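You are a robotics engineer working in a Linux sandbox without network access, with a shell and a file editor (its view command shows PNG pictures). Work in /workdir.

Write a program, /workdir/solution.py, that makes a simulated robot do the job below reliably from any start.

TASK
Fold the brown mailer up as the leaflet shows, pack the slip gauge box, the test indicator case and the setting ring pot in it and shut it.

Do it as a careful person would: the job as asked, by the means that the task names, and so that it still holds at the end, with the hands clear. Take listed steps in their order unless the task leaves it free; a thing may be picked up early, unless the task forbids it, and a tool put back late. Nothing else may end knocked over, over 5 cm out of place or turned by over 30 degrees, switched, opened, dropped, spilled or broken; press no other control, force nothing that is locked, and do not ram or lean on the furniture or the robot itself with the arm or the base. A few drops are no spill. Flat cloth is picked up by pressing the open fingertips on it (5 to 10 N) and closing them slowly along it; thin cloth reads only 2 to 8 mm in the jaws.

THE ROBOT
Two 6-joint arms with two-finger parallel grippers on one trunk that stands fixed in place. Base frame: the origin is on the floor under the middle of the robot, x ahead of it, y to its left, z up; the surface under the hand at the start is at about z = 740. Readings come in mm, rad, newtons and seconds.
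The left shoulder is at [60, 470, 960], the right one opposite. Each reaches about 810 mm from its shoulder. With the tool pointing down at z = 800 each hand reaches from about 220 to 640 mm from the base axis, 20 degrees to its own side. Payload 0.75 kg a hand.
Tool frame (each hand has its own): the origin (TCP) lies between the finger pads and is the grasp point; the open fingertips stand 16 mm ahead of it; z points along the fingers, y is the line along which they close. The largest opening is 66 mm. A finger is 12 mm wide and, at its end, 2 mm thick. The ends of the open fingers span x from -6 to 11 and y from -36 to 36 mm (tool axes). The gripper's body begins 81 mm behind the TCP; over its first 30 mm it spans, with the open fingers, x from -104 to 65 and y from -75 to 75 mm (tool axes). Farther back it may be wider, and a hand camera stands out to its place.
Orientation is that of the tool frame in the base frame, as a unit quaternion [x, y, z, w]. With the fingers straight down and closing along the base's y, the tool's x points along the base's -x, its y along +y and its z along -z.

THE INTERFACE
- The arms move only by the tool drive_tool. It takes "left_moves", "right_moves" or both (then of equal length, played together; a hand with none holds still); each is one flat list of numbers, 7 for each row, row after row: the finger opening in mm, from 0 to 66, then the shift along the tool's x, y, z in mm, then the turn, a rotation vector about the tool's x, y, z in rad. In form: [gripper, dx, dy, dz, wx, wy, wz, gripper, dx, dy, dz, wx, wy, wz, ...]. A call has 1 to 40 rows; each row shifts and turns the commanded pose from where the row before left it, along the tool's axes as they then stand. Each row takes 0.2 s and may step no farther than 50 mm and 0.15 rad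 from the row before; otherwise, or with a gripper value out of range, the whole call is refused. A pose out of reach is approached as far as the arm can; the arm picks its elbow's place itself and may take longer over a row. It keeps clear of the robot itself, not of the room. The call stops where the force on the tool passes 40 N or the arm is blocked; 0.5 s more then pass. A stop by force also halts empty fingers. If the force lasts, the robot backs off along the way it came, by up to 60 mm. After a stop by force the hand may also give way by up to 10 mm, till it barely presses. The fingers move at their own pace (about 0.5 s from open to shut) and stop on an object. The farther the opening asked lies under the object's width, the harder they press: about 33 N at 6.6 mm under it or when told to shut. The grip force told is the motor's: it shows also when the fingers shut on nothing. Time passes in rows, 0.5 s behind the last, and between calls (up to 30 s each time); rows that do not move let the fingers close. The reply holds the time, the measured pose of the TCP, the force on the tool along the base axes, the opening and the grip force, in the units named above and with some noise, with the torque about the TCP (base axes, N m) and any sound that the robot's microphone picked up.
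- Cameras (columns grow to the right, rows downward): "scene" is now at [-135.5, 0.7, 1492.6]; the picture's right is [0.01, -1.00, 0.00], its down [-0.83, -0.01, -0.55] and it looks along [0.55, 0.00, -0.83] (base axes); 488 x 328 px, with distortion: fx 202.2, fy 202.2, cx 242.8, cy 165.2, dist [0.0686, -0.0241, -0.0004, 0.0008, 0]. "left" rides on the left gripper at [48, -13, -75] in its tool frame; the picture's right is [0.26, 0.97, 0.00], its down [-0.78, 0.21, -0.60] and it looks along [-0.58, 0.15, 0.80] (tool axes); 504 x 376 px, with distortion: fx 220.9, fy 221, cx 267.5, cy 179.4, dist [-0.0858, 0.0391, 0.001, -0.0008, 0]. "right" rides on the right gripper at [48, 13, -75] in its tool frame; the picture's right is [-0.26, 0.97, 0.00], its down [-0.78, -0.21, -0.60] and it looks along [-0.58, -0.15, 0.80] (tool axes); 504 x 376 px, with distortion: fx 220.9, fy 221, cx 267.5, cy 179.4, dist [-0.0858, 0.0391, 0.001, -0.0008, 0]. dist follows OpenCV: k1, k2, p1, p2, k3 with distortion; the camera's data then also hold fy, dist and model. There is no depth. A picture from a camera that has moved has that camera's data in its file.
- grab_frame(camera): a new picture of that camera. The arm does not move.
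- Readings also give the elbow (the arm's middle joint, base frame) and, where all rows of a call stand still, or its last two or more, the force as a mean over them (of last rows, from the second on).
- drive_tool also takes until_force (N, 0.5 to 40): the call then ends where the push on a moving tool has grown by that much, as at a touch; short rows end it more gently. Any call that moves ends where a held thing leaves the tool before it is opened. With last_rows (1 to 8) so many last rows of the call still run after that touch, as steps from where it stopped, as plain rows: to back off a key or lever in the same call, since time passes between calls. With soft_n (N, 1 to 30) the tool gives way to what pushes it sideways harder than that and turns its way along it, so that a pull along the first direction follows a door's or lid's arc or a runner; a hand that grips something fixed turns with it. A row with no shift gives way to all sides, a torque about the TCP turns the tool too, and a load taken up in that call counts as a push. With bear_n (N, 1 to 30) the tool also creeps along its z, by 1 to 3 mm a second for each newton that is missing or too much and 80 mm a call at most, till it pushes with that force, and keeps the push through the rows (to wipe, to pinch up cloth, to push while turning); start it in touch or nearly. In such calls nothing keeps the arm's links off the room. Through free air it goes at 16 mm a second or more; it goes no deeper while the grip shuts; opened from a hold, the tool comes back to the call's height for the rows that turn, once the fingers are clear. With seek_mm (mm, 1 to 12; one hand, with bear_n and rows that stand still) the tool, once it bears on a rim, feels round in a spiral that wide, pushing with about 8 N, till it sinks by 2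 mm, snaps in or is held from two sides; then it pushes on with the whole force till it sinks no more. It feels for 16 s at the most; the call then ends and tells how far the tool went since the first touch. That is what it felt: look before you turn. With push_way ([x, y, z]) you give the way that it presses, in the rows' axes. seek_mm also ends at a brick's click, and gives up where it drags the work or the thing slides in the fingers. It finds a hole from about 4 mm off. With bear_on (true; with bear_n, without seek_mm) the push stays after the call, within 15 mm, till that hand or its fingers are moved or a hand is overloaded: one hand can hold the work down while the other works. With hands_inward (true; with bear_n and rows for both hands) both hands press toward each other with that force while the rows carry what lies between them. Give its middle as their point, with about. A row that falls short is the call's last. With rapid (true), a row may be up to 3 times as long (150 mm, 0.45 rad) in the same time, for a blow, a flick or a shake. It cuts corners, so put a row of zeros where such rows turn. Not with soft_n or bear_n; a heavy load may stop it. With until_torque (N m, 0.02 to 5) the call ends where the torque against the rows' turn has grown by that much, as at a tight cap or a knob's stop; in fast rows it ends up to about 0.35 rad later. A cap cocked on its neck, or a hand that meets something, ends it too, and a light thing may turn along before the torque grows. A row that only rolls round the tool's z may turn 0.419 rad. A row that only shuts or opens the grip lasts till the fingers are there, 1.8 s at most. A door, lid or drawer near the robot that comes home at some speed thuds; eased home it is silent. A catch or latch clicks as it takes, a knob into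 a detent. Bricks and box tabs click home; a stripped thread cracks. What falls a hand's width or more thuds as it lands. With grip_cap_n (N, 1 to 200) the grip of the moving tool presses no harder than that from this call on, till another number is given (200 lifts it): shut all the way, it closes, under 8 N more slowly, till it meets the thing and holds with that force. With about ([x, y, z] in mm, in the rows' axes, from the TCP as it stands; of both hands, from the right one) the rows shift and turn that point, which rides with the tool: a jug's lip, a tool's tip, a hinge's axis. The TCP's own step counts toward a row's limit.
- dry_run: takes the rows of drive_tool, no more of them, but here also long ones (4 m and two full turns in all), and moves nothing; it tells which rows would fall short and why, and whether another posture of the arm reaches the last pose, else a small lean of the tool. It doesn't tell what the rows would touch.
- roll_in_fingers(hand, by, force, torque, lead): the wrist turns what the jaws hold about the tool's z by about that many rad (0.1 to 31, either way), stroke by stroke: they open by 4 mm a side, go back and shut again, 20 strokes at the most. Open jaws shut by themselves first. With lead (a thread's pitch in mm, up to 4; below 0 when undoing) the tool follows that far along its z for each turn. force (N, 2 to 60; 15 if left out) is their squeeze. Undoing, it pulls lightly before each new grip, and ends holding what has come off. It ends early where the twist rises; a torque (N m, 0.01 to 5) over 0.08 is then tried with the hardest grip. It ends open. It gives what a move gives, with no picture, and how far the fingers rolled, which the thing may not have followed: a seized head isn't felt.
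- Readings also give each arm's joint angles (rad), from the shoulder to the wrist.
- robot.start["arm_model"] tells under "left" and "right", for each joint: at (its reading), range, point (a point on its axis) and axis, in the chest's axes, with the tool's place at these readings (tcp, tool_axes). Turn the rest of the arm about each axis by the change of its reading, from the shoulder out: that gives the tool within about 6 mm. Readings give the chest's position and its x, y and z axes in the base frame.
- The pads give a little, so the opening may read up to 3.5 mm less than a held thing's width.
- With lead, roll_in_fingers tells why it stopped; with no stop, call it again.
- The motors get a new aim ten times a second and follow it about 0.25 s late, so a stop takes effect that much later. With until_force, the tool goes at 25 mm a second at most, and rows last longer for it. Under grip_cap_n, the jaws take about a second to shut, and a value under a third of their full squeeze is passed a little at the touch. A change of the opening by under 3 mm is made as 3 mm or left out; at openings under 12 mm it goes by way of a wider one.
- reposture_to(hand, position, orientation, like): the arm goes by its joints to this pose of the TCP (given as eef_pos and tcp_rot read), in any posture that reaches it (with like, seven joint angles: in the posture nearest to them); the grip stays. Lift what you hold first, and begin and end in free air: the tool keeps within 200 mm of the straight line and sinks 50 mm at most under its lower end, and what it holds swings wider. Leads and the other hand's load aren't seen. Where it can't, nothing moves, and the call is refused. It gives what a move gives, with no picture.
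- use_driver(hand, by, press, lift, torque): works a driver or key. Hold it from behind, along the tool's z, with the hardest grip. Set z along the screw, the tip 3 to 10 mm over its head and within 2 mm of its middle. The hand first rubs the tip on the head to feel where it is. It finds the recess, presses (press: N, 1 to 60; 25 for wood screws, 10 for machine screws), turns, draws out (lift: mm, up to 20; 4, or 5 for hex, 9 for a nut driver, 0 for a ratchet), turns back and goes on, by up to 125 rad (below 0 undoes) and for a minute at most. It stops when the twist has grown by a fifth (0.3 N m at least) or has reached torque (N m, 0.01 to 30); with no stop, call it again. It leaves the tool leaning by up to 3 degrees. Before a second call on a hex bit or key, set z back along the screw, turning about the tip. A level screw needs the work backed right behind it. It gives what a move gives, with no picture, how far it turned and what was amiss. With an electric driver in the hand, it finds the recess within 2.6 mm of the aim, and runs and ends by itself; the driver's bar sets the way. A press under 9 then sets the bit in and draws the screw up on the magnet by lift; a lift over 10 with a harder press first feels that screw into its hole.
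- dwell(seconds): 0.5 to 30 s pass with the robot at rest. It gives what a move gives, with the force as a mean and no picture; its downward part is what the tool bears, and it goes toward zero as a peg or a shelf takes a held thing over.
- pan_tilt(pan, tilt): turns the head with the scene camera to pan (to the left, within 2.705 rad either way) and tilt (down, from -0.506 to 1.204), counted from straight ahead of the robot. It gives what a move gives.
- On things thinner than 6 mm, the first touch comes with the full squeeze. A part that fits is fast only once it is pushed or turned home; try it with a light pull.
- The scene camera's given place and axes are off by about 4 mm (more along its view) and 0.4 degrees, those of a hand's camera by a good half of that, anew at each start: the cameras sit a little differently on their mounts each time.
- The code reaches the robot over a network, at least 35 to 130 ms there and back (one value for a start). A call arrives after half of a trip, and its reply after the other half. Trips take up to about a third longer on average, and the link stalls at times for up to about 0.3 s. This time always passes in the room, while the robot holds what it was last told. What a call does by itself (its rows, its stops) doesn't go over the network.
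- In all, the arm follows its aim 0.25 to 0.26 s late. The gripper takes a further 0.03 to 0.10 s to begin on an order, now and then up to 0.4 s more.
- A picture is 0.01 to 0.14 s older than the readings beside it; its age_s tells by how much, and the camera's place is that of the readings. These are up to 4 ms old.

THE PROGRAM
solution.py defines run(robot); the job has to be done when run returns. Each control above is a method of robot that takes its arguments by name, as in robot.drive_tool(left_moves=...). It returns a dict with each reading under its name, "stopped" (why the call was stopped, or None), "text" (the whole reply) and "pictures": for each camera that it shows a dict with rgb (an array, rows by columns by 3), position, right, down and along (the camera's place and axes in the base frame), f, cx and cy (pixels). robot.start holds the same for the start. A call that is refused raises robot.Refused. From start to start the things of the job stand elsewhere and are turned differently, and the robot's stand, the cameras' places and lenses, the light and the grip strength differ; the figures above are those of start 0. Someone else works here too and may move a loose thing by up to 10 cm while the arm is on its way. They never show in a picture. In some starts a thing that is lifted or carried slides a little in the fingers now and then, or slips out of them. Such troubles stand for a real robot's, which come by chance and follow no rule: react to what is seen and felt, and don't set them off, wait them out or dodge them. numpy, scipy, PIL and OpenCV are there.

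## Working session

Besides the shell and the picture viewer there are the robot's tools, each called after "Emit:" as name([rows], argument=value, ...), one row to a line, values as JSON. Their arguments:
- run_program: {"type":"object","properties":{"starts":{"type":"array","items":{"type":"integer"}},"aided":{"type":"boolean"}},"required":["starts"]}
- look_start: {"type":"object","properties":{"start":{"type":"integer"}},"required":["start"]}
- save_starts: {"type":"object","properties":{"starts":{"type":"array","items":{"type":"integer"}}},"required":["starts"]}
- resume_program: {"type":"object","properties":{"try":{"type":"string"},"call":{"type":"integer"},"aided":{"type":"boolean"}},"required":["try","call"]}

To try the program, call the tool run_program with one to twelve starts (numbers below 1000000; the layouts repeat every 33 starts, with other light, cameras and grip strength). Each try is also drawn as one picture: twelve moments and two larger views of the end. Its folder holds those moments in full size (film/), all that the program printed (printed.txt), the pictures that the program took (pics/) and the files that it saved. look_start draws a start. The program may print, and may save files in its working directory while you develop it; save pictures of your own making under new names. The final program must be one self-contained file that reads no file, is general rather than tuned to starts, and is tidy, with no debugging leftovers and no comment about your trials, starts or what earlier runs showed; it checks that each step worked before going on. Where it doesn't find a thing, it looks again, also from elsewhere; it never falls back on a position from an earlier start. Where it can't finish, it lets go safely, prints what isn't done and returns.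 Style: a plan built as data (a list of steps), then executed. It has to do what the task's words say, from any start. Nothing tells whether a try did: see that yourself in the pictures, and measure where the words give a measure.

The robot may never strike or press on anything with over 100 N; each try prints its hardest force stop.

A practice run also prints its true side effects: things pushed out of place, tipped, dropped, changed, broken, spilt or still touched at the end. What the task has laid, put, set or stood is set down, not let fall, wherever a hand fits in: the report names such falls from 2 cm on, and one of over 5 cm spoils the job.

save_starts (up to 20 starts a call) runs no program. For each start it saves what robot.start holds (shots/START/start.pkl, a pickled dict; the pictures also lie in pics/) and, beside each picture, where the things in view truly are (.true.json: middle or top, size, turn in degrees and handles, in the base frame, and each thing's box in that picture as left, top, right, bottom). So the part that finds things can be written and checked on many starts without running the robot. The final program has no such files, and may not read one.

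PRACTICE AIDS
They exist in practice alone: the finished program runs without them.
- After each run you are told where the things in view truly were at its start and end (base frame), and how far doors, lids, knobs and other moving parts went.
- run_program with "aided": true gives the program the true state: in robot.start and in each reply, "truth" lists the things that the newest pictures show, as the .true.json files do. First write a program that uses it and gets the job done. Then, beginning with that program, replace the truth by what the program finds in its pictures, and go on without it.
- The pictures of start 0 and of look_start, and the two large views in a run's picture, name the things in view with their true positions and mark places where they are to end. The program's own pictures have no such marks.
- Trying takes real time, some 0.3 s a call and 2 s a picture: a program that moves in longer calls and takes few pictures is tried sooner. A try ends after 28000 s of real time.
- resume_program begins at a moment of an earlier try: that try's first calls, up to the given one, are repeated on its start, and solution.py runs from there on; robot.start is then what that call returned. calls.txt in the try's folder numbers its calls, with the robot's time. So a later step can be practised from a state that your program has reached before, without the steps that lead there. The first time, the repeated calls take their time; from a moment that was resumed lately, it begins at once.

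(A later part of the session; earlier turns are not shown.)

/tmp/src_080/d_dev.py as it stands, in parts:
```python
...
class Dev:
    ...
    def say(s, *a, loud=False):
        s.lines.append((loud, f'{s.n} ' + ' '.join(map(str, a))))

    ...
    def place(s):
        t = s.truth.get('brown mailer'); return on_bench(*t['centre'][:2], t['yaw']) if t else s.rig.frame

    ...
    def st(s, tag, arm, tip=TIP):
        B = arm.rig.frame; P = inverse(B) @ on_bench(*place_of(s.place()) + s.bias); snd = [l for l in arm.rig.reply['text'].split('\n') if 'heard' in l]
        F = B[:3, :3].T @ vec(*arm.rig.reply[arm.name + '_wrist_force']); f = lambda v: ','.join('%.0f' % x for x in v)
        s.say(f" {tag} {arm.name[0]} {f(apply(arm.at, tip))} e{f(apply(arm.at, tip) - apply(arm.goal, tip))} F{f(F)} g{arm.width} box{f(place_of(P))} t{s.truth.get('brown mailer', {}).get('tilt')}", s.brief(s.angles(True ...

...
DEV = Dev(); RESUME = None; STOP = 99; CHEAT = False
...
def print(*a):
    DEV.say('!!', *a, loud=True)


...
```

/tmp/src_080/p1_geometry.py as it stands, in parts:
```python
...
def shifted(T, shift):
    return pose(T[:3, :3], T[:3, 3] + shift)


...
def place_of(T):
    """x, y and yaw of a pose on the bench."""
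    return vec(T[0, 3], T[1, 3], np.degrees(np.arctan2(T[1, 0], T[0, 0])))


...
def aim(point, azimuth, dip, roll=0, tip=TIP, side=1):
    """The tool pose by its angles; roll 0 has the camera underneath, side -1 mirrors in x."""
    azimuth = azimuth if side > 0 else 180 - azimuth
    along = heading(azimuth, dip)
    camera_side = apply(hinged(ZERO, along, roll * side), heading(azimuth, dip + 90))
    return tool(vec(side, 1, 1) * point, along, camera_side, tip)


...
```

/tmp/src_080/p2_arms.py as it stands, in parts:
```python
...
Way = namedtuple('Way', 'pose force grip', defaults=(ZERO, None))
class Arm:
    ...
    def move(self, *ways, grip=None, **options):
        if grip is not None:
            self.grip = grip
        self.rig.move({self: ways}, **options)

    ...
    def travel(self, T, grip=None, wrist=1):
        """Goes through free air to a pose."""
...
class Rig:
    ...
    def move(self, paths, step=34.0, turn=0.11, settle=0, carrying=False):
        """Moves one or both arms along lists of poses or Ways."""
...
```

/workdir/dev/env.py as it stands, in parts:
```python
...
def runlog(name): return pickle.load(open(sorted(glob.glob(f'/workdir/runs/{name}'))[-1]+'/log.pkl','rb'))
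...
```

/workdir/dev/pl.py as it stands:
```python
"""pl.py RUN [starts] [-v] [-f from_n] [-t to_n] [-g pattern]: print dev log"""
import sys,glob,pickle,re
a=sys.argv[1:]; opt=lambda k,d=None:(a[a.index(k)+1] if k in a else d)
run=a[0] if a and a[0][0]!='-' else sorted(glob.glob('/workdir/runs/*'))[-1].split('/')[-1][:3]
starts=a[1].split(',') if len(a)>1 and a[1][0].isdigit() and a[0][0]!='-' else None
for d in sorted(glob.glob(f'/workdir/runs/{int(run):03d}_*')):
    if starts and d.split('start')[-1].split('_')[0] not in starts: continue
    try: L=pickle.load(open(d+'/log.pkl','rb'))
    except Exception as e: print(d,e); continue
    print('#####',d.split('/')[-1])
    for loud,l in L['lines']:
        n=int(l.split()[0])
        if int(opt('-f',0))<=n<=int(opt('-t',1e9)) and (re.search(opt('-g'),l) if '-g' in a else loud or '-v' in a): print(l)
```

```bash
cd /workdir && cat src/p2_arms.py src/d_dev.py
```

```text
# ---------------------------------------------------------------------------------------- the arms

LOW = vec(-3.05, -1.815, 0.035, -3.05, -1.83, -3.05)
HIGH = vec(3.05, 1.22, 3.106, 3.05, 2.199, 3.05)
ELBOW = vec(59.55, 0, 300)
FOREARM, HAND = 300.0, 199.7
MASSES = vec(0, 0.79, 0.32, 0.41, 0.11, 0.85)
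MASS_CENTRES = vec((0, 0, 0), (20, 0, 200), (0, 0, 105), (0, 0, 50), (0, 0, 45), (-15, 0, -100))
COMPLIANCE = vec(15, 3.3, 3.8, 10, 7, 40) / 1000
FINGER_BALLS = ((3, 2, 10, 6), (0, 6, -6, 11), (-2, 11, -28, 18), (-5, 15, -58, 25))
HAND_BALLS = [(-5, y, -97, 34) for y in (-50, -17, 17, 50)] + [
    (-72, 0, -130, 42), (42, 0, -91, 33), (0, 0, -135, 46), (0, 0, -190, 46)]

# A point of a path: the tool's pose, the force that it is to exert there, and the finger opening.
Way = namedtuple('Way', 'pose force grip', defaults=(ZERO, None))


class Arm:
    """One arm: its kinematics, its calibration and where it has been sent."""

    def __init__(self, rig, name, side):
        self.rig, self.name, self.side = rig, name, side
        self.shoulder = vec(60, 470 * side, 960)
        self.lens_mount = tool(vec(47.7, -12.7 * side, -75), vec(-0.5764, 0.153 * side, 0.8027),
                               vec(0.2566 * side, 0.9665, 0), ZERO) @ twist(-0.0015 * X)
        self.offsets = np.zeros(6)      # the true joint angles less their readings
        self.mount_error = np.eye(4)
        self.grip = 66.0
        self.rest()

    def links(self, q):
        s = self.side
        joints = ((-s * UP, self.shoulder), (Y, ZERO), (Y, ELBOW), (-s * UP, 200 * UP),
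                  (Y, (FOREARM - 200) * UP), (-s * UP, HAND * UP))
        frames = [twist(axis * angle, at) for (axis, at), angle in zip(joints, q)]
        return list(itertools.accumulate(frames, np.matmul))

    def forward(self, q):
        return self.links(q)[-1]

    def solve(self, T, near=None, wrist=1):
        """The joint angles for a pose: those nearest to given ones, or with the wrist bent one way."""
        w = T[:3, 3] - HAND * T[:3, 2] - self.shoulder
        upper = norm(ELBOW)
        c = (w @ w - upper ** 2 - FOREARM ** 2) / (2 * upper * FOREARM)
        if abs(c) > 1:
            return None
        yaw, bend, lead = np.arctan2(w[1], w[0]), np.arccos(c), np.arctan2(ELBOW[0], ELBOW[2])
        lift = (np.arctan2(norm(w[:2]), w[2]) - lead
                - np.arctan2(FOREARM * np.sin(bend), upper + FOREARM * c))
        M = (twist(yaw * UP) @ twist((lift + bend + lead) * Y)).T @ T
        s = self.side
        both = [vec(-s * yaw, lift, bend + lead, -s * np.arctan2(k * M[1, 2], k * M[0, 2]),
                    k * np.arccos(np.clip(M[2, 2], -1, 1)), -s * np.arctan2(k * M[2, 1], -k * M[2, 0]))
                for k in (wrist, -wrist)]
        return both[0] if near is None else min(both, key=lambda q: np.abs(q - near).sum())

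    def margin(self, q):
        """How far true joint angles are from their limits and from the stretched arm."""
        if q is None:
            return -1.0
        q = q - self.offsets
        return min((q - LOW).min(), (HIGH - q).min(), q[2] - 0.4)

    def can(self, *poses, wrist=1):
        """Whether the hand can go through poses one after the other, with some room at its joints."""
        joints = [self.solve(self.rig.frame @ T, wrist=wrist) for T in poses]
        return min(map(self.margin, joints)) > 0.08 and np.abs(np.diff(joints, axis=0)).max() < 1.5

    def loads(self, q, force=ZERO):
        """For each joint: its sag, its lag by friction, and how far it yields to a force at the tip."""
        links = self.links(q)
        s = self.side
        axes = vec(*(T[:3, 1] if i in (1, 2, 4) else -s * T[:3, 2] for i, T in enumerate(links)))
        origins = vec(*(T[:3, 3] for T in links))
        moments = vec(*(m * apply(T, c) for m, T, c in zip(MASSES, links, MASS_CENTRES)))
        levers = np.cumsum(moments[::-1], 0)[::-1] - np.cumsum(MASSES[::-1])[::-1, None] * origins
        weight = (np.cross(levers / 1000, -9.81 * UP) * axes).sum(1)
        return vec(vec(1, 0, 8, 0, 0, 1) + vec(0, 2.3, 0, 10, 8, 40) * weight,
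                   vec(1.7, 5 + 1.1 * abs(weight[1]), 6.4, 3.8, 4, 2.2),
                   COMPLIANCE * (np.cross(axes, apply(links[-1], TIP) - origins) @ force)) / 1000

    def aim_for(self, q, force):
        """The command under which the soft joints rest at q while the tip exerts a force."""
        sag, lag, give = self.loads(q, force)
        self.drag = np.clip(self.drag + (q + give - self.strained) / 0.002, -1, 1)
        self.q, self.force, self.strained = q, force, q + give
        self.command = self.forward(self.strained + self.drag * lag - sag + self.trim)
        return self.command

    def holding_command(self):
        """The command that the robot takes after a stop: the one that keeps the arm where it is."""
        q = self.reading()
        return self.forward(q - self.loads(q)[0])

    def reading(self):
        """The joint readings, refined by the reading of the tool's position."""
        reply = self.rig.reply
        q = np.delete(vec(*reply[self.name + '_joint angles']), 2)
        finer = self.solve(pose(self.forward(q)[:3, :3], reply[self.name + '_eef_pos']), q)
        return q if finer is None or np.abs(finer - q).max() > 0.006 else finer

    def rest(self):
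        """Takes the measured pose for the commanded one, as the robot does after a stop."""
        self.q = self.strained = self.reading()
        self.drag, self.trim, self.force = np.zeros(6), np.zeros(6), ZERO
        self.command, self.adrift = self.holding_command(), True

    def learn(self, share=1.0):
        """Corrects the coming commands by how far the arm now rests from where it was sent."""
        self.trim = self.trim + share * (self.q - self.reading())

    @property
    def goal(self):
        return inverse(self.rig.frame) @ self.forward(self.q + self.offsets)

    @property
    def at(self):
        return inverse(self.rig.frame) @ self.forward(self.reading() + self.offsets)

    @property
    def width(self):
        return self.rig.reply[self.name + '_grip_width']

    @property
    def held_up(self):
        """How far above its goal the hand has come to rest."""
        return (self.at - self.goal)[2, 3]

    @property
    def felt(self):
        return norm(vec(*self.rig.reply[self.name + '_wrist_force']))

    @property
    def other(self):
        return self.rig.right if self.side > 0 else self.rig.left

    def balls(self, q, grip):
        """Balls (x, y, z, radius) that cover the hand and the forearm."""
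        links = self.links(q)
        fingers = [(x, k * (grip / 2 + y), z, r) for k in (-1, 1) for x, y, z, r in FINGER_BALLS]
        hand, forearm = vec(*fingers, *HAND_BALLS), vec(*((0, 0, z, 42) for z in range(0, 241, 60)))
        hand[:, :3], forearm[:, :3] = apply(links[5], hand[:, :3]), apply(links[2], forearm[:, :3])
        return np.vstack([hand, forearm])

    def move(self, *ways, grip=None, **options):
        if grip is not None:
            self.grip = grip
        self.rig.move({self: ways}, **options)

    def set_grip(self, grip):
        """Opens or shuts the fingers where the hand stands and gives the opening that they reach."""
        self.move(Way(self.goal, self.rig.frame[:3, :3].T @ self.force), grip=grip, settle=3)
        return self.width

    def jump(self, q):
        """Goes by the joints to true joint angles; this also sets the command absolutely."""
        self.trim, self.adrift = np.zeros(6), False
        T = self.aim_for(q - self.offsets, ZERO)
        self.rig.call('reposture_to', hand=self.name, position=T[:3, 3].tolist(),
                      orientation=Rotation.from_matrix(T[:3, :3]).as_quat().tolist(),
                      like=np.insert(self.q, 2, 0).tolist())

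    def raised(self, q, height):
        """Joint angles on the way straight up from q, drawn in where the arm would be too short."""
        T, path = self.forward(q), [q]
        inward = unit((self.shoulder - T[:3, 3]) * (1, 1, 0))
        for z in np.arange(30, height + 1, 30):
            options = (self.solve(shifted(T, z * UP + d * inward), path[-1]) for d in (0, z / 2))
            step = next((o for o in options if self.margin(o) > 0 and abs(o - path[-1]).max() < 0.5
                         and o[4] * np.sign(q[4]) > min(0.15, abs(q[4]))), None)
            if step is None:
                return None
            path.append(step)
        return path

    def route(self, goal, grip):
        """A way to true joint angles that keeps clear: up, across by the joints, and down."""
        start = self.q + self.offsets
        other = self.other.balls(self.other.q + self.other.offsets, self.other.grip)
        ups = {h: self.raised(start, h) for h in (0, 60, 120, 210)}
        downs = {h: self.raised(goal, h) for h in (0, 60, 120, 210)}
        aside = self.solve(aim((300, 330 * self.side, 1060), -25 * self.side, 70))
        best, best_room = None, -8
        for up, down, detour in sorted(itertools.product(ups, downs, (0, 400)), key=sum):
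            if ups[up] is None or downs[down] is None:
                continue
            across = [ups[up][-1], *([aside] if detour else []), downs[down][-1]]
            steps = (np.linspace(a, b, 14)[1:] for a, b in zip(across, across[1:]))
            path = np.vstack([ups[up], *steps, downs[down][::-1]])
            balls = vec(*(self.balls(q, grip) for q in path))
            room = self.rig.room(balls, other)
            gone = np.r_[0, np.cumsum(norm(np.diff(balls[..., :3], axis=0)).mean(1))]
            wanted = np.minimum(20, np.minimum(room[0] + gone / 6, room[-1] + (gone[-1] - gone) / 6) - 3)
            if (room - wanted).min() > best_room:
                best, best_room = (ups[up], across, downs[down][::-1]), (room - wanted).min()
            if best_room >= 0:
                break
        if best is None:
            raise Setback(f'the {self.name} hand has no clear way')
        return best

    def travel(self, T, grip=None, wrist=1):
        """Goes through free air to a pose."""
        goal = self.solve(self.rig.frame @ T, wrist=wrist)
        if self.margin(goal) < 0:
            raise Setback(f'the {self.name} hand cannot reach')
        grip = self.grip if grip is None else grip
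        up, across, down = self.route(goal, max(grip, self.grip, self.width))
        self.trim = np.zeros(6)
        pending = up[1:]
        for a, b in zip(across, across[1:]):
            if a[4] * b[4] > 0 and min(abs(a[4]), abs(b[4])) > 0.25:
                A, B = self.forward(a), self.forward(b)
                rows = max(norm(turn_of(inverse(A) @ B)) / 0.2, norm((A - B)[:3, 3]) / 60,
                           np.abs(a - b).max() / 0.22)
                pending += list(np.linspace(a, b, int(rows) + 2)[1:])
            else:
                self.follow(pending, grip)
                self.jump(b)
                pending = []
        self.follow(pending + down[1:], grip)

    def follow(self, path, grip):
        if path or grip != self.grip:
            poses = [inverse(self.rig.frame) @ self.forward(q) for q in path]
            self.move(*poses or [self.goal], grip=grip, step=42, turn=0.13)


class Rig:
    """Both arms. Paths are given in the frame self.frame."""

    def __init__(self, robot):
        self.robot, self.reply = robot, robot.start
        self.frame = np.eye(4)
        self.obstacles = []     # functions that give the distance of points from a thing
        self.clicks = 0
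        self.left, self.right = Arm(self, 'left', 1), Arm(self, 'right', -1)
        self.arms = (self.left, self.right)

    def call(self, name, **arguments):
        try:
            reply = getattr(self.robot, name)(**arguments)
        except self.robot.Refused as refusal:
            for arm in self.arms:
                arm.rest()
            raise Setback(f'refused: {refusal}')
        DEV.called(self, name, arguments, reply)  #dev
        if 'left_eef_pos' in reply:
            self.reply = reply
        self.clicks += sum(line.count('click') for line in reply['text'].splitlines() if 'heard' in line)
        return reply

    def wait(self, seconds):
        self.call('dwell', seconds=seconds)

    def room(self, balls, other):
        """For each set of balls, its least distance from the bench, the stand and everything else."""
        centres = balls[..., :3]
        stand = np.hypot(np.maximum(centres[..., 0] - 165, 0), np.maximum(centres[..., 2] - 850, 0))
        distances = [centres[..., 2] - BENCH - 15, stand,
                     (norm(centres[..., None, :] - other[:, :3]) - other[:, 3]).min(-1)]
        distances += [distance(centres) for distance in self.obstacles]
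        return (np.min(distances, 0) - balls[..., 3]).min(-1)

    def commands(self, paths, step, turn):
        """For each row, each arm's opening and commanded pose; the arms keep in time."""
        rows = []
        for i in range(max(map(len, paths.values()))):
            legs, count = {}, 1
            for arm, ways in paths.items():
                way = ways[min(i, len(ways) - 1)]
                way = way if isinstance(way, Way) else Way(way)
                a = Way(arm.forward(arm.q + arm.offsets), arm.force, arm.grip)
                b = Way(self.frame @ way.pose, self.frame[:3, :3] @ way.force,
                        arm.grip if way.grip is None else way.grip)
                legs[arm] = a, b
                count = max(count, norm((a.pose - b.pose)[:3, 3]) / step, norm(a.force - b.force) / 4,
                            norm(turn_of(inverse(a.pose) @ b.pose)) / turn)
            done = 0
            while done < 1 - 1e-9:
                for part in (1, 2, 4, 8, 16):
                    share = min(1, done + 1 / np.ceil(count - 1e-6) / part)
                    joints = {arm: arm.solve(between(a.pose, b.pose, share), arm.q)
                              for arm, (a, b) in legs.items()}
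                    for arm, q in joints.items():
                        if arm.margin(q) < 0:
                            raise Setback(f'the {arm.name} hand cannot follow its path')
                    if all(abs(q - arm.offsets - arm.q).max() < 0.25 for arm, q in joints.items()):
                        break
                done = share
                for arm, (a, b) in legs.items():
                    arm.grip = a.grip + (b.grip - a.grip) * share
                    arm.aim_for(joints[arm] - arm.offsets, a.force + (b.force - a.force) * share)
                rows.append({arm: (arm.grip, arm.command) for arm in self.arms})
        return rows

    def move(self, paths, step=34.0, turn=0.11, settle=0, carrying=False):
        """Moves one or both arms along lists of poses or Ways."""
        before = {arm: dict(vars(arm)) for arm in self.arms}
        try:
            rows = self.commands(paths, step, turn)
        except Setback:
            for arm in self.arms:
                vars(arm).update(before[arm])
            raise
        rows += rows[-1:] * settle
        told, moving = {arm: before[arm]['command'] for arm in self.arms}, list(paths)
        while rows:
            moves, sent = {arm.name + '_moves': [] for arm in moving}, []
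            while rows and len(sent) < 40:
                changes = {arm: inverse(told[arm]) @ rows[0][arm][1] for arm in moving}
                size = max(max(norm(T[:3, 3]) / 49, norm(turn_of(T)) / 0.145) for T in changes.values())
                for arm, change in changes.items():
                    change = between(np.eye(4), change, 1 / max(1, np.ceil(size)))
                    told[arm] = told[arm] @ change
                    numbers = (np.clip(rows[0][arm][0], 0, 66), *change[:3, 3], *turn_of(change))
                    moves[arm.name + '_moves'] += map(float, numbers)
                sent.append(rows.pop(0) if size <= 1 else rows[0])
            reply = self.call('drive_tool', **moves)
            stopped = reply['stopped'] or ''
            shortfalls = vec((0, 0), *re.findall(r'short by ([\d.]+) mm and ([\d.]+) rad', reply['text']))
            if 'left the tool' in stopped and not carrying:
                rows = sent[int(re.search(r'row (\d+)', stopped)[1]) - 1:] + rows
                told, moving = {arm: arm.holding_command() for arm in self.arms}, self.arms
            elif stopped or (shortfalls > (5, 0.09)).any():
                for arm in self.arms:
                    arm.rest()
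                raise Setback(stopped.split(';')[0] or 'a pose was out of reach')
            if stopped or shortfalls.any():
                self.left.adrift = self.right.adrift = True


import pickle, time, traceback, base64, zlib
np.set_printoptions(precision=1, suppress=True, linewidth=200)
TRUE = {'front': 'front wall', 'back': 'back wall', 'lid': 'lid', 'tuck': 'tuck flap'}
for _s in ('left', 'right'):
    TRUE.update({f'{_s} {a}': f'{_s} {b}' for a, b in (('front ear', 'front ear'), ('back ear', 'back ear'), ('wing', 'lid wing'), ('outer', 'outer wall'), ('top', 'wall top'), ('inner', 'inner wall'))})
SHORT = {k: ''.join(w[0] for w in k.split()) if ' ' in k else k[0].upper() for k in TRUE}


class Dev:
    def __init__(s):
        s.n = 0; s.log = []; s.pics = []; s.truth = {}; s.fresh = []; s.t0 = time.time(); s.snaps = []; s.stamp = {}; s.lines = []; s.looks = []; s.bias = np.zeros(3); s.index = 0; s.items = []

    def note(s, r):
        if r.get('truth'):
            s.fresh = [t['name'].replace('brown mailer ', '') for t in r['truth']]
            for n, t in zip(s.fresh, r['truth']): s.truth[n] = t; s.stamp[n] = s.n

    def say(s, *a, loud=False):
        s.lines.append((loud, f'{s.n} ' + ' '.join(map(str, a))))

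    def called(s, rig, name, k, r):
        s.n += 1; s.note(r); s.rig = rig
        s.log.append((s.n, name, k, {a: b for a, b in r.items() if a != 'pictures'}, time.time() - s.t0, time.process_time()))
        if name == 'grab_frame' and 'pictures' in r:
            s.pics.append(dict(r['pictures'][k['camera']], cam=k['camera'], n=s.n, tag=s.tag, truth=dict(s.truth), fresh=list(s.fresh), stamp=dict(s.stamp)))
    tag = ''; round = 0

    def place(s):
        t = s.truth.get('brown mailer'); return on_bench(*t['centre'][:2], t['yaw']) if t else s.rig.frame

    def angles(s, fresh=False):
        return {k: s.truth[n]['now'] for k, n in TRUE.items() if n in s.truth and (not fresh or n in s.fresh)}

    def st(s, tag, arm, tip=TIP):
        B = arm.rig.frame; P = inverse(B) @ on_bench(*place_of(s.place()) + s.bias); snd = [l for l in arm.rig.reply['text'].split('\n') if 'heard' in l]
        F = B[:3, :3].T @ vec(*arm.rig.reply[arm.name + '_wrist_force']); f = lambda v: ','.join('%.0f' % x for x in v)
        s.say(f" {tag} {arm.name[0]} {f(apply(arm.at, tip))} e{f(apply(arm.at, tip) - apply(arm.goal, tip))} F{f(F)} g{arm.width} box{f(place_of(P))} t{s.truth.get('brown mailer', {}).get('tilt')}", s.brief(s.angles(True)), *snd)

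    def brief(s, A): return ' '.join(f'{SHORT[k]}={v:.0f}' for k, v in A.items() if abs(v) > 1.5)

    def state(s, job):
        d = {k: v for k, v in vars(job).items() if k not in ('rig', 'left', 'right', 'arms', 'sightings', 'clutter', 'support')}
        return pickle.dumps(dict(job=d, frame=job.rig.frame, bias=s.bias, index=s.index, n=s.n, truth=s.truth,
            maps=[None if m is None else zlib.compress(np.packbits(m <= 0).tobytes()) for m in (job.clutter, job.support)],
            arms=[{k: v for k, v in vars(a).items() if k != 'rig'} for a in job.arms]))

    def restore(s, job, blob):
        d = pickle.loads(blob); vars(job).update(d['job']); job.rig.frame = d['frame']; s.bias = d['bias']; s.index = d['index']; s.n = d['n']; s.truth = dict(d['truth'], **s.truth)
        for a, v in zip(job.arms, d['arms']): vars(a).update(v)
        job.clutter, job.support = (distance_map(np.unpackbits(np.frombuffer(zlib.decompress(m), np.uint8))[:MAP.shape[0] * MAP.shape[1]].reshape(MAP.shape[:2]) > 0) for m in d['maps'])
        job.rig.obstacles = [job.mailer_distance, job.leaflet_distance]

    def begin(s, job, step, attempt):
        s.tag = step.title[:22]; s.say('==', step.title, attempt or '', 't=%.0f' % job.rig.reply['time_s'], loud=True); s.snaps.append((s.n, step.title, s.state(job)))

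    def skip(s, job, index):
        if index == 0:
            s.note(job.rig.robot.start); s.rig = job.rig
            s.stop = STOP
            if RESUME:
                blob, count, n = RESUME[min(RESUME, key=lambda t: abs(t - job.rig.reply['time_s']))]
                s.restore(job, zlib.decompress(base64.b64decode(blob))); s.n = n; s.stop = s.index + count
        if index < s.index or index >= s.stop: return True
        s.index = index

    def trouble(s, job):
        for a in job.arms: s.st('trouble', a)
        job.view(); job.view(job.left); job.view(job.right)

    def record(s, job, views, creases, kind):
        s.looks.append(dict(kind=kind, n=s.n, tag=s.tag, pics=list(range(len(s.pics) - len(views), len(s.pics))), cameras=[v.camera for v in views], slack=[v.slack for v in views],
            known=[zlib.compress(np.packbits(v.known > 0).tobytes()) for v in views], place=job.place, angles=dict(job.angles), creases=list(creases), creased=set(job.creased), notes=set(job.notes),
            true=(place_of(s.place()) + s.bias, s.angles()), truth=dict(s.truth), stamp=dict(s.stamp)))

    def before(s, job, views, creases, kind):
        if s.round != len(job.rounds) and not RESUME: s.bias = job.place - place_of(s.place()); s.round = len(job.rounds)
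        s.record(job, views, creases, kind)
        if kind == 'look' and CHEAT: job.place = place_of(s.place()) + s.bias; job.angles.update(s.angles())

    def after(s, job, fit):
        T = s.angles(); e = fit.place - place_of(s.place()) - s.bias; e[2] = wrap(e[2])
        s.say('look', fit.place, 'err', e, np.round(fit.shares, 2) * 100, s.brief(T), '| err', ' '.join(f'{SHORT[k]}={fit.angles[k] - v:.0f}' for k, v in T.items() if abs(fit.angles[k] - v) > 3), loud=True)

    def item(s, job, item, view, guess, distance, found):
        s.items.append((len(s.pics) - 1, item.name, view.camera, guess, distance, s.bias)); t = s.truth.get(item.name)
        if t: e = found[0] - vec(*t['centre'][:2], t['yaw']); e[2] = wrap(e[2], 180) * bool(item.roll)
        s.say('found', item.name[:4], found[0], '%.2f' % found[1], t and e, t and t.get('tilt'))

    def glance(s, job, views, fit):
        s.record(job, views, [], 'glance'); s.say('glance', fit.place - job.place, np.round(fit.shares, 2) * 100, fit.count, 'true', place_of(s.place()) + s.bias - job.place)

    def save(s):
        pickle.dump(dict(log=s.log, pics=s.pics, snaps=s.snaps, lines=s.lines, looks=s.looks, items=s.items), open('log.pkl', 'wb'))


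DEV = Dev(); RESUME = None; STOP = 99; CHEAT = False
_print = print


def print(*a):
    DEV.say('!!', *a, loud=True)


_run = run


def run(robot):
    try: _run(robot)
    except Exception: DEV.say(traceback.format_exc(), loud=True)
    finally:
        DEV.say('real %.0f s, cpu %.0f s, pics %d' % (time.time() - DEV.t0, time.process_time(), len(DEV.pics)), loud=True); DEV.save()
```

```bash
cd /workdir && python3 dev/pl.py 080 57 -v -f 355 -t 400 | cut -c1-220; python3 dev/pl.py 080 61 -v -f 170 | cut -c1-240; python3 dev/pl.py 080 72 -v -f 455 -t 495 | cut -c1-240; cat dev/env.py
```

```text
##### 080_start57
355  rock l -92,-2,7 e4,-2,-4 F2,0,7 g8.9 box4,2,-1 t0 F=90 lfe=90 lbe=90 lo=90 lt=74 li=106 rfe=90 ro=90 rt=79 ri=100
356  rock l -92,-2,7 e0,-2,-5 F8,4,2 g8.6 box4,2,-1 t0 F=90 lfe=90 lbe=90 lo=90 lt=73 li=107 rfe=90 ro=90 rt=79 ri=100
357  rock l -93,-4,6 e3,-4,-4 F-2,-2,8 g8.9 box3,1,-0 t0 F=90 lfe=90 lbe=90 lo=90 lt=80 li=100 rfe=90 ro=90 rt=79 ri=100 heard: click, click
358  rock l -92,-3,6 e-0,-3,-5 F4,1,-3 g8.2 box4,1,-0 t0 F=90 lfe=90 lbe=90 lo=90 lt=80 li=101 rfe=90 ro=90 rt=79 ri=100
369 look [408.2 -85.5 -90.3] err [ 1.2 -0.6  1. ] [95. 95. 91.] F=90 B=90 lfe=90 lbe=90 lo=90 lt=80 li=100 rfe=90 rbe=90 ro=90 rt=79 ri=100 | err rt=4
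369 == bring the box to the middle  t=630
372 glance [ 3.2  0.3 -0.2] [96.] 382 true [-1.2  0.6 -1. ]
374  shifted l -102,5,14 e-4,5,-6 F-8,4,-3 g66.0 box3,15,-1 t0 F=90 B=90 lo=90 lt=80 li=100 rfe=90 ro=90 rt=79 ri=100
381 look [410.2 -17.4 -90.2] err [ 1.3 -0.5  0.1] [94. 92. 87.] F=90 B=90 lfe=90 lbe=90 lo=90 lt=80 li=100 rfe=90 rbe=90 ro=90 rt=79 ri=100 | err F=-4 lt=4 rt=6
381 == bring the box to the middle 1 t=662
384 glance [ 3.8  0.6 -0.2] [96.] 397 true [-1.3  0.5 -0.1]
386  shifted l -104,8,16 e-6,8,-4 F-8,4,-3 g66.0 box1,16,-0 t0 F=90 B=90 lo=90 lt=80 li=100 ro=90 rt=79 ri=100
393 look [410.6 -16.1 -89.9] err [ 0.7 -0.2  0.4] [95. 93. 84.] F=90 B=90 lfe=90 lbe=90 lo=90 lt=80 li=100 rfe=90 rbe=90 ro=90 rt=79 ri=100 | err lt=6 rfe=4 rt=8
393 == bring the box to the middle 2 t=693
396 glance [3.9 0.4 0. ] [96.] 392 true [-0.7  0.2 -0.4]
398  shifted l -104,8,16 e-6,8,-4 F-7,4,-3 g66.0 box1,16,-0 t0 F=90 B=90 lo=90 lt=80 li=100 ro=90 rt=79 ri=100
##### 080_start61
173 look [ 408.6  -40.4 -153.4] err [ 0.6  0.1 -0. ] [88. 93.  0.]  | err 
173 == break the front and back creases  t=259
176 glance [1.7 0.3 0. ] [84.] 155 true [-0.6 -0.1  0. ]
178  hold r 8,85,6 e-2,0,3 F0,-3,24 g0.0 box1,-0,0 t0 
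180  edge l 25,-109,0 e1,1,0 F1,-15,5 g31.6 box1,-0,0 t0 
181  top l 24,6,159 e-1,-0,2 F0,-9,8 g30.2 box0,37,0 t68 F=11 B=68 lbe=-2 lo=2 rbe=-2 ro=3
184 seesaw 24 24.1
186  pinch l 48,-66,61 e3,1,1 F1,-5,4 g1.8 box0,6,0 t25 F=6 B=25 lo=3 ro=3
189  bent l 47,-55,29 e2,1,4 F1,-4,3 g1.8 box-1,3,1 t2 F=86 B=25
198 look [ 411.8  -40.1 -153. ] err [ 0.8 -0.6 -0.6] [32. 52.  0.] F=42 B=25 | err F=-37 B=37 L=-4
204 look [ 410.7  -39.6 -153.1] err [-0.3 -0.1 -0.7] [48. 58.  0.] F=42 B=25 | err B=73
210 look [ 411.7  -40.3 -153. ] err [ 0.7 -0.8 -0.6] [30. 40.  0.] F=42 B=25 | err F=-38 B=38 L=-3
212 !! Stopped (the mailer cannot be made out). Not done: break the front and back creases; stand the back wall up; turn the box to face the robot; fold the left ears in; fold the right ears in; roll the right wall and lock it; roll the lef
212 real 355 s, cpu 12 s, pics 70
##### 080_start72
456 look [388.9 -17.4 -90. ] err [ 1.5 -0.7 -0.1] [85. 89. 87.] F=90 B=90 lfe=90 lbe=90 lo=90 lt=80 li=100 rfe=90 rbe=90 ro=90 rt=80 ri=100 | err lt=5 rt=6
456 == pack the setting ring pot  t=789
460 found sett [199.7 337.3   0. ] 0.40 [ 3.7 -2.7 -0. ] 0
460 grasp (60, 15) 7
463 found sett [200.3 338.    0. ] 0.41 [ 4.3 -2.  -0. ] 0
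463 grasp (60, 15) 7
466 !! pack the setting ring pot: a pose was out of reach
466  trouble l -355,-185,34 e0,0,0 F0,0,2 g60.0 box-1,-2,0 t0 lt=80 li=100
466  trouble r 543,-63,279 e0,0,0 F1,1,1 g65.8 box-1,-2,0 t0 lt=80 li=100
480 look [389.4 -17.3 -90.1] err [ 2.  -0.5 -0.2] [90. 77. 74.] F=90 B=90 lfe=90 lbe=90 lo=90 lt=80 li=100 rfe=90 rbe=90 ro=90 rt=80 ri=100 | err lbe=-8 lt=6 rbe=13 rt=7
480 == pack the setting ring pot 1 t=825
484 found sett [201.7 337.3   0. ] 0.45 [ 5.7 -2.7 -0. ] 0
484 grasp (60, 15) 7
487 found sett [200.3 338.    0. ] 0.42 [ 4.3 -2.  -0. ] 0
487 grasp (60, 15) 7
490 !! pack the setting ring pot: a pose was out of reach
490  trouble l -354,-186,35 e0,0,0 F0,1,1 g60.0 box-1,-2,0 t0 lfe=90 lt=80 li=100
490  trouble r 542,-61,281 e0,0,0 F1,2,0 g65.8 box-1,-2,0 t0 lfe=90 lt=80 li=100
"""loads the src parts into the caller's namespace"""
import glob,pickle,json,sys,time,os
_src=''.join(open(f).read() for f in sorted(glob.glob('/workdir/src/p[0-9]_*.py')))+open('/workdir/src/d_dev.py').read()
open('/tmp/_all.py','w').write(_src); exec(compile(_src,'/tmp/_all.py','exec')); print=_print
class Still:
    class Refused(Exception): pass
    def __init__(s,start): s.start=start
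def shot(n):
    st=pickle.load(open(f'/workdir/shots/{n}/start.pkl','rb')); tr={}
    for c in ('left','right','scene'):
        for t in json.load(open(f'/workdir/shots/{n}/pics/000_{c}.true.json'))['things']: tr[t['name'].replace('brown mailer ','')]=t
    return st,tr
def runlog(name): return pickle.load(open(sorted(glob.glob(f'/workdir/runs/{name}'))[-1]+'/log.pkl','rb'))
def true_place(tr): t=tr['brown mailer']; return on_bench(*t['centre'][:2],t['yaw'])
def montage(ims,cols,path='/tmp/m.png',size=None):
    if size: ims=[cv2.resize(i,size,interpolation=cv2.INTER_AREA if size[0]<i.shape[1] else cv2.INTER_CUBIC) for i in ims]
    ims=list(ims)
    while len(ims)%cols: ims.append(ims[0]*0)
    cv2.imwrite(path,np.vstack([np.hstack(ims[i:i+cols]) for i in range(0,len(ims),cols)])[:,:,::-1])
def scene_pose(p): return pose(Rotation.from_matrix(np.c_[p['right'],p['down'],p['along']]).as_matrix(),p['position'])
def draw(view,frames,camera=None,sc=2,card=False,rgb=None):
    c0=view.camera; view.camera=c0 if camera is None else camera
    im=np.uint8(np.clip(np.dstack([view.card*120+128]*3) if card else rgb,0,255)); im=cv2.resize(im,None,fx=sc,fy=sc,interpolation=cv2.INTER_CUBIC)
    ch,P,ac,bk=view.rim(frames)
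    for (u,v),b in zip((view.pixels(P)+.5)*sc-.5,bk): cv2.circle(im,(int(u*16),int(v*16)),20,(0,255,0) if b else (255,0,0),-1,cv2.LINE_AA,4)
    view.camera=c0; return im
def plain(p): return cv2.undistort(p['rgb'],vec((p['f'],0,p['cx']),(0,p['fy'],p['cy']),(0,0,1)),vec(*p['dist']))
def reload_job(L,n):
    job=Job(Still(shot(6)[0])); DEV.restore(job,[s for s in L['snaps'] if s[0]<=n][-1][2]); return job
def hand_view(L,k,job):
    p=L['pics'][k]; arm=job.left if p['cam']=='left' else job.right
    r=[l for l in L['log'] if l[0]<p['n'] and 'left_eef_pos' in l[3]][-1][3]; job.rig.reply=r; arm.q=arm.reading()
    job.rig.call=lambda *a,**kw:dict(pictures={p['cam']:p}); return job.view(None if p['cam']=='scene' else arm)
```

```bash
cd /workdir && cat src/p1_geometry.py src/p3_mailer.py; ls runs 2>/dev/null | tail -3; ls | head -30
```

```text
"""Folds the brown mailer, packs the three gauges in it and shuts it.

Lengths are in mm, forces in N, moments in N mm, hinge and aiming angles in degrees and joint angles
in rad. The mailer's frame has its origin on the bench under the middle of the base, x to the right,
y toward the lid and z up. The job itself is the list PLAN at the end of the file.
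"""
import contextlib
import itertools
import re
from collections import namedtuple

import cv2
import numpy as np
from scipy import ndimage, optimize
from scipy.spatial.transform import Rotation


# ---------------------------------------------------------------------------------------- geometry

X, Y, UP = np.eye(3)
ZERO = np.zeros(3)
BENCH = 740.0
ramp = np.interp


class Setback(Exception):
    """Something did not go as it should; the step is looked at again and repeated."""


def vec(*values):
    return np.array(values, float)


def sin(degrees):
    return np.sin(np.radians(degrees))


def cos(degrees):
    return np.cos(np.radians(degrees))


def norm(v):
    return np.linalg.norm(v, axis=-1)


def unit(v):
    return np.asarray(v, float) / norm(v)[..., None]


def wrap(degrees, period=360):
    return (degrees + period / 2) % period - period / 2


def pose(rotation=None, position=ZERO):
    T = np.eye(4)
    if rotation is not None:
        T[:3, :3] = rotation
    T[:3, 3] = position
    return T


def twist(turn, position=ZERO):
    """The pose given by a rotation vector in rad and a shift."""
    return pose(cv2.Rodrigues(np.array(turn, float))[0], position)


def turn_of(T):
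    return Rotation.from_matrix(T[:3, :3]).as_rotvec()


def inverse(T):
    return pose(T[:3, :3].T, -T[:3, :3].T @ T[:3, 3])


def apply(T, points):
    return np.asarray(points, float) @ T[:3, :3].T + T[:3, 3]


def shifted(T, shift):
    return pose(T[:3, :3], T[:3, 3] + shift)


def hinged(point, axis, degrees):
    """The turn about a line."""
    T = twist(unit(axis) * np.radians(degrees))
    return shifted(T, point - apply(T, point))


def between(T0, T1, share):
    return shifted(T0 @ twist(share * turn_of(inverse(T0) @ T1)), share * (T1 - T0)[:3, 3])


def on_bench(x, y, yaw):
    return twist(np.radians(yaw) * UP, (x, y, BENCH))


def place_of(T):
    """x, y and yaw of a pose on the bench."""
    return vec(T[0, 3], T[1, 3], np.degrees(np.arctan2(T[1, 0], T[0, 0])))


def near(place, other, distance, turn):
    return norm((place - other)[:2]) < distance and abs(wrap(place[2] - other[2])) < turn


def heading(azimuth, dip):
    return vec(cos(azimuth) * cos(dip), sin(azimuth) * cos(dip), -sin(dip))


TIP = vec(3, 0, 16)


def tool(point, along, camera_side, tip=TIP):
    """The tool pose that points one way, has its camera on a given side and its tip at a point."""
    z = unit(along)
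    y = unit(np.cross(z, camera_side))
    R = np.column_stack([np.cross(y, z), y, z])
    return pose(R, point - R @ tip)


def aim(point, azimuth, dip, roll=0, tip=TIP, side=1):
    """The tool pose by its angles; roll 0 has the camera underneath, side -1 mirrors in x."""
    azimuth = azimuth if side > 0 else 180 - azimuth
    along = heading(azimuth, dip)
    camera_side = apply(hinged(ZERO, along, roll * side), heading(azimuth, dip + 90))
    return tool(vec(side, 1, 1) * point, along, camera_side, tip)


def finger(T, toward, grip):
    """In tool axes, the tip of the finger that lies toward a direction."""
    return TIP + Y * grip / 2 * np.sign(T[:3, 1] @ toward)


def with_finger(T, toward, grip, point):
    """The tool turned as T with the tip of the finger that lies toward a direction at a point."""
    return shifted(T, point - apply(T, finger(T, toward, grip)))


# -------------------------------------------------------------------------------------- the mailer

CARD = 3.0
SIDES = {-1: 'left', 1: 'right'}
Panel = namedtuple('Panel', 'parent point axis outline')


def mailer_panels():
    """The flat blank: each panel with its parent, its crease and its outline."""
    def across(parent, y, half):
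        return Panel(parent, vec(0, y, CARD / 2), X * np.sign(y),
                     vec(*half, *((-u, v) for u, v in half[::-1] if u)))

    def along(parent, side, x, outline):
        return Panel(parent, vec(side * x, 0, CARD / 2), -side * Y, vec(*outline) * (side, 1))

    panels = {
        'base': across(None, 1, [(98, -56.5), (98, 56.5)]),
        'front': across('base', -56.5, [(0, -98.6), (7.6, -101.4), (11.3, -109.6), (95, -109.6),
                                        (95, -56.5)]),
        'back': across('base', 56.5, [(95, 56.5), (95, 109.5)]),
        'lid': across('back', 109.5, [(87, 109.5), (87, 219)]),
        'tuck': across('lid', 219, [(82, 219), (82, 246), (80, 253), (76, 259), (70, 263.2),
                                    (63, 265.2)])}
    ear = vec((95, 59.3), (146.7, 63), (146.7, 92), (123, 105.2), (95, 107.7))
    wing = [(87, 112.7), (99, 116.2), (106, 122), (114, 130.6), (122, 142.6), (130.6, 158.6),
            (130.6, 196.9), (87, 212.4)]
    inner = [(158.2, 53.5), (208.6, 50.5), (208.6, 40), (211.2, 39), (211.2, 20), (208.6, 19)]
    for s, side in SIDES.items():
        panels.update({
            f'{side} front ear': along('front', s, 95, ear * (1, -1)),
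            f'{side} back ear': along('back', s, 95, ear),
            f'{side} wing': along('lid', s, 87, wing),
            f'{side} outer': along('base', s, 98.3, [(98.3, -56.5), (151.3, -56.5), (151.3, 56.5),
                                                     (98.3, 56.5)]),
            f'{side} top': along(f'{side} outer', s, 151.3, [(151.3, -54), (158.2, -54), (158.2, 54),
                                                             (151.3, 54)]),
            f'{side} inner': along(f'{side} top', s, 158.2, inner + [(u, -v) for u, v in inner[::-1]])})
    return panels


PANELS = mailer_panels()
CREASES = list(PANELS)[1:]
LOCKED_WALL = (90, 80, 99)
WALL_SHAPES = ((0, 0, 0), (25, 5, 5), (48, 15, 15), (52, 45, 45), LOCKED_WALL)


def named(side, *parts):
    return [f'{SIDES[side]} {part}' for part in parts]


def folded(angles, place=np.eye(4)):
    """Each panel's frame (in which it has the flat blank's coordinates) at given crease angles."""
    frames = {'base': place}
    for name in CREASES:
        parent, point, axis, _ = PANELS[name]
        angle = angles.get(name, 0)
        frames[name] = frames[parent] @ hinged(point, axis, angle) if angle else frames[parent]
    return frames


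def card_distance(frames, points):
    distances = []
    for name, frame in frames.items():
        p, outline = apply(inverse(frame), points), PANELS[name].outline
        distances.append(norm(p - np.clip(p, (*outline.min(0), 0), (*outline.max(0), CARD))))
    return np.min(distances, 0)


def carries(crease, panel):
    """Whether a panel turns with a crease."""
    return panel == crease or panel != 'base' and carries(crease, PANELS[panel].parent)


def boxed_in(crease, angles):
    """Whether a crease is held by the box: a wing's under the lowered lid, or a rolled wall's."""
    if 'top' in crease:
        return min(angles[crease], angles[crease.replace('top', 'outer')]) > 75
    return 'wing' in crease and angles['lid'] > 50


def rim_points():
    """Points along all outlines: the number of the panel, the place and the outward direction."""
    rows = []
    loops = [(i, panel.outline, 1) for i, panel in enumerate(PANELS.values())]
    for i, loop, sense in loops + [(0, slot, -1) for slot in SLOTS]:
        sense *= np.sign(cv2.contourArea(np.float32(loop), True))
        for a, b in zip(loop, np.roll(loop, -1, 0)):
            count, (dx, dy) = max(1, round(norm(b - a) / 6)), sense * unit(b - a)
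            rows += [(i, *a + (b - a) * (k + 0.5) / count, CARD / 2, dy, -dx, 0) for k in range(count)]
    rows = vec(*rows)
    return rows[:, 0].astype(int), rows[:, 1:4], rows[:, 4:]


def panel_map():
    """The flat blank as a picture of panel numbers, two pixels to the mm."""
    numbers = np.full((1120, 1120), -1, np.int16)
    for i, loop in [*enumerate(panel.outline for panel in PANELS.values()), *((-1, s) for s in SLOTS)]:
        cv2.fillPoly(numbers, [np.int32(np.round((loop + 280) * 2))], i)
    return numbers


SLOTS = [vec((-2.6, -11.7), (2.6, -11.7), (2.6, 11.7), (-2.6, 11.7)) + (x, y)
         for x in (-91.3, 91.3) for y in (-30, 30)]
RIM_PANELS, RIM_POINTS, RIM_NORMALS = rim_points()
PANEL_MAP = panel_map()
PANEL_DEPTH = ndimage.distance_transform_edt(ndimage.binary_closing(PANEL_MAP >= 0, iterations=8)) / 2
CARRIED = np.array([[carries(crease, panel) for panel in PANELS] for crease in CREASES])
ALL_PANELS = np.ones(len(PANELS), bool)


def inside_blank(points):
    """How far points lie inside the rim of the flat blank."""
    return ndimage.map_coordinates(PANEL_DEPTH, (points[:, 1::-1].T + 280) * 2, order=0)


def meetings(frames, eye, points):
    """For each panel and point, the share of the way from the eye at which the panel is met."""
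    T = vec(*map(inverse, frames.values()))
    start, rays = (T[:, :3, :3] @ eye + T[:, :3, 3])[..., None], T[:, :3, :3] @ (points - eye).T
    shares = []
    for height in (0, CARD):
        share = (height - start[:, 2]) / (rays[:, 2] + 1e-9)
        u, v = (np.clip((start[:, i] + share * rays[:, i] + 280.25) * 2, 0, 1119).astype(int)
                for i in (0, 1))
        met = (PANEL_MAP[v, u] == np.arange(len(T))[:, None]) & (share > 0)
        shares.append(np.where(met, share, np.inf))
    return np.minimum(*shares)
080_start79
080_start81
080_start84
__pycache__
dev
pics
runs
shots
solution.py
src
start0
```

```bash
cd /workdir && cat > /tmp/q.py <<'E'
exec(open('/workdir/dev/env.py').read())
for run,a,b in (('080_start57',381,388),('080_start81',540,549)):
    L=runlog(run)
    for n,name,k,r,*_ in L['log']:
        if a<=n<=b:
            t=[x for x in r.get('truth',[]) if x['name']=='brown mailer']
            print(n,name,len(k.get('left_moves',[]))//7,r.get('time_s'),r.get('left_eef_pos'),r.get('right_eef_pos'),r.get('left_wrist_force'),r.get('right_wrist_force'),t and (t[0]['centre'],t[0]['yaw']),r.get('stopped'))
E
python3 /tmp/q.py; cat dev/rs.py; cat dev/b.sh
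```

```text
381 grab_frame 0 None None None None None ([408.0, -18.0, 741.0], -90.0) None
382 drive_tool 26 668.7 [414.2, 132.8, 807.5] [363.0, -150.7, 970.3] [-3.2, 1.9, 2.1] [-1.4, -0.5, -0.4] ([408.0, -18.0, 741.0], -90.0) None
383 drive_tool 0 674.5 [416.1, 132.4, 807.7] [413.5, -168.6, 811.3] [-1.8, 0.7, 1.7] [-2.9, -2.1, 0.9] ([408.0, -18.0, 741.0], -90.0) None
384 grab_frame 0 None None None None None ([408.0, -18.0, 741.0], -90.0) None
385 drive_tool 6 676.4 [414.5, 98.7, 771.7] [413.7, -134.4, 775.7] [-2.4, 2.4, 2.0] [-1.4, -0.9, 1.4] ([408.0, -19.0, 741.0], -90.0) None
386 drive_tool 7 678.4 [403.8, 99.8, 768.6] [401.8, -130.4, 774.2] [3.7, 7.9, -2.9] [3.6, -7.5, -3.0] ([409.0, -17.0, 741.0], -90.0) None
387 drive_tool 4 679.8 [398.9, 135.9, 805.8] [396.8, -166.7, 813.2] [2.5, -2.4, -2.6] [2.6, 2.3, -2.9] ([409.0, -17.0, 741.0], -90.0) None
388 drive_tool 26 685.8 [369.8, 121.2, 968.0] [395.6, -167.1, 813.9] [-2.1, 1.4, 0.2] [0.6, 0.7, -2.5] ([409.0, -17.0, 741.0], -90.0) None
540 grab_frame 0 None None None None None [] None
541 drive_tool 7 969.8 [385.7, 137.0, 802.6] [368.4, -142.1, 967.8] [1.0, -0.2, 1.7] [1.9, 1.9, 0.4] [] None
542 drive_tool 0 971.8 [385.5, 137.2, 801.8] [379.6, -159.4, 798.9] [0.8, -0.4, 2.0] [1.1, -1.1, 1.8] [] None
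543 grab_frame 0 None None None None None [] None
544 drive_tool 6 973.7 [383.8, 101.1, 767.5] [377.5, -126.5, 764.8] [-1.3, 1.1, 1.4] [-1.5, -1.5, 2.0] [] None
545 drive_tool 22 978.7 [392.2, -77.4, 764.4] [384.2, -300.3, 765.3] [-3.4, 14.1, 1.5] [2.3, -8.2, -3.5] [] None
546 drive_tool 4 980.1 [382.1, -44.0, 798.5] [384.4, -341.5, 799.3] [2.3, -3.5, -2.7] [2.7, 0.8, -3.1] [] None
547 drive_tool 0 982.4 [381.4, -43.2, 798.4] [332.9, -310.8, 966.9] [1.3, -2.0, -2.5] [2.8, 1.0, 0.5] [] None
548 drive_tool 6 984.2 [387.7, -45.0, 962.4] [332.5, -311.3, 966.8] [0.8, -0.8, -1.1] [2.2, 0.1, 0.7] [] None
549 dwell 0 985.3 [387.8, -44.7, 963.1] [332.4, -311.3, 966.7] [1.6, -1.8, -1.2] [2.6, 1.4, -0.2] [] None
"""rs.py RUNGLOB:n|title[:STOP] ... [CHEAT=..]: build solution.py that resumes at those snaps (keyed by robot time)"""
import sys,glob,pickle,zlib,base64,subprocess
R={}; extra=[]
for a in sys.argv[1:]:
    if '=' in a: extra.append(a); continue
    g,k,*stop=a.split(':'); d=sorted(glob.glob('/workdir/runs/'+g))[-1]; L=pickle.load(open(d+'/log.pkl','rb'))
    n,t,b=[s for s in L['snaps'] if (s[0]==int(k) if k.isdigit() else k in s[1])][-1 if k.isdigit() else 0]
    l=[l for l in L['log'] if l[0]<=n and 'time_s' in l[3]][-1]
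    R[l[3]['time_s']]=(base64.b64encode(zlib.compress(b)),int(stop[0]) if stop else 99,l[0]); print(d.split('/')[-1],'call',l[0],t,l[3]['time_s'])
open('/tmp/extra.py','w').write(f"\nRESUME={R!r}\n"+''.join(x+'\n' for x in extra))
subprocess.run(['/workdir/dev/b.sh','/tmp/extra.py'])
#!/bin/bash
# b.sh extra-files... : dev build
cd /workdir/src; cat p1_*.py p2_*.py p3_*.py $(ls p4_*.py p5_*.py p6_*.py p7_*.py p8_*.py 2>/dev/null) d_dev.py "$@" > ../solution.py; python3 -m py_compile ../solution.py
```

```bash
cd /workdir && cat > /tmp/exp1.py <<'E'


def shift_box(job, site):
    def side(arm, x, z):
        return aim((x, 0, z), 180, 45, side=-arm.side)
    for lift, force, dy in ((0, 6, -40), (6, 6, 40), (12, 6, -40), (6, 2, 40), (6, 2, -30)):
        job.place = place_of(DEV.place()) + DEV.bias
        DEV.say('TRY', lift, force, dy)
        for arm in job.arms:
            arm.travel(side(arm, 140, 55), 66)
        job.rig.move({arm: [side(arm, 118, 22), side(arm, 106, 20)] for arm in job.arms}, step=12)
        DEV.st('near', job.left)
        for d in (0, dy / 4, dy / 2, dy):
            job.rig.move({arm: [Way(shifted(side(arm, 102, 20 + lift), d * Y), force * arm.side * X)] for arm in job.arms}, step=12)
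            DEV.st('d%d' % d, job.left)
        job.rig.move({arm: [shifted(side(arm, 118, 22), dy * Y), shifted(side(arm, 140, 55), dy * Y)] for arm in job.arms})
        DEV.st('off', job.left)
    raise KeyboardInterrupt
E
python3 dev/rs.py 080_start57:369:1 && cat /tmp/exp1.py >> /tmp/extra.py && sed -i 's/raise KeyboardInterrupt/raise ValueError/' /tmp/extra.py && dev/b.sh /tmp/extra.py; ls runs | grep 080_start57
```

```text
080_start57 call 366 bring the box to the middle 630.3
080_start57
```

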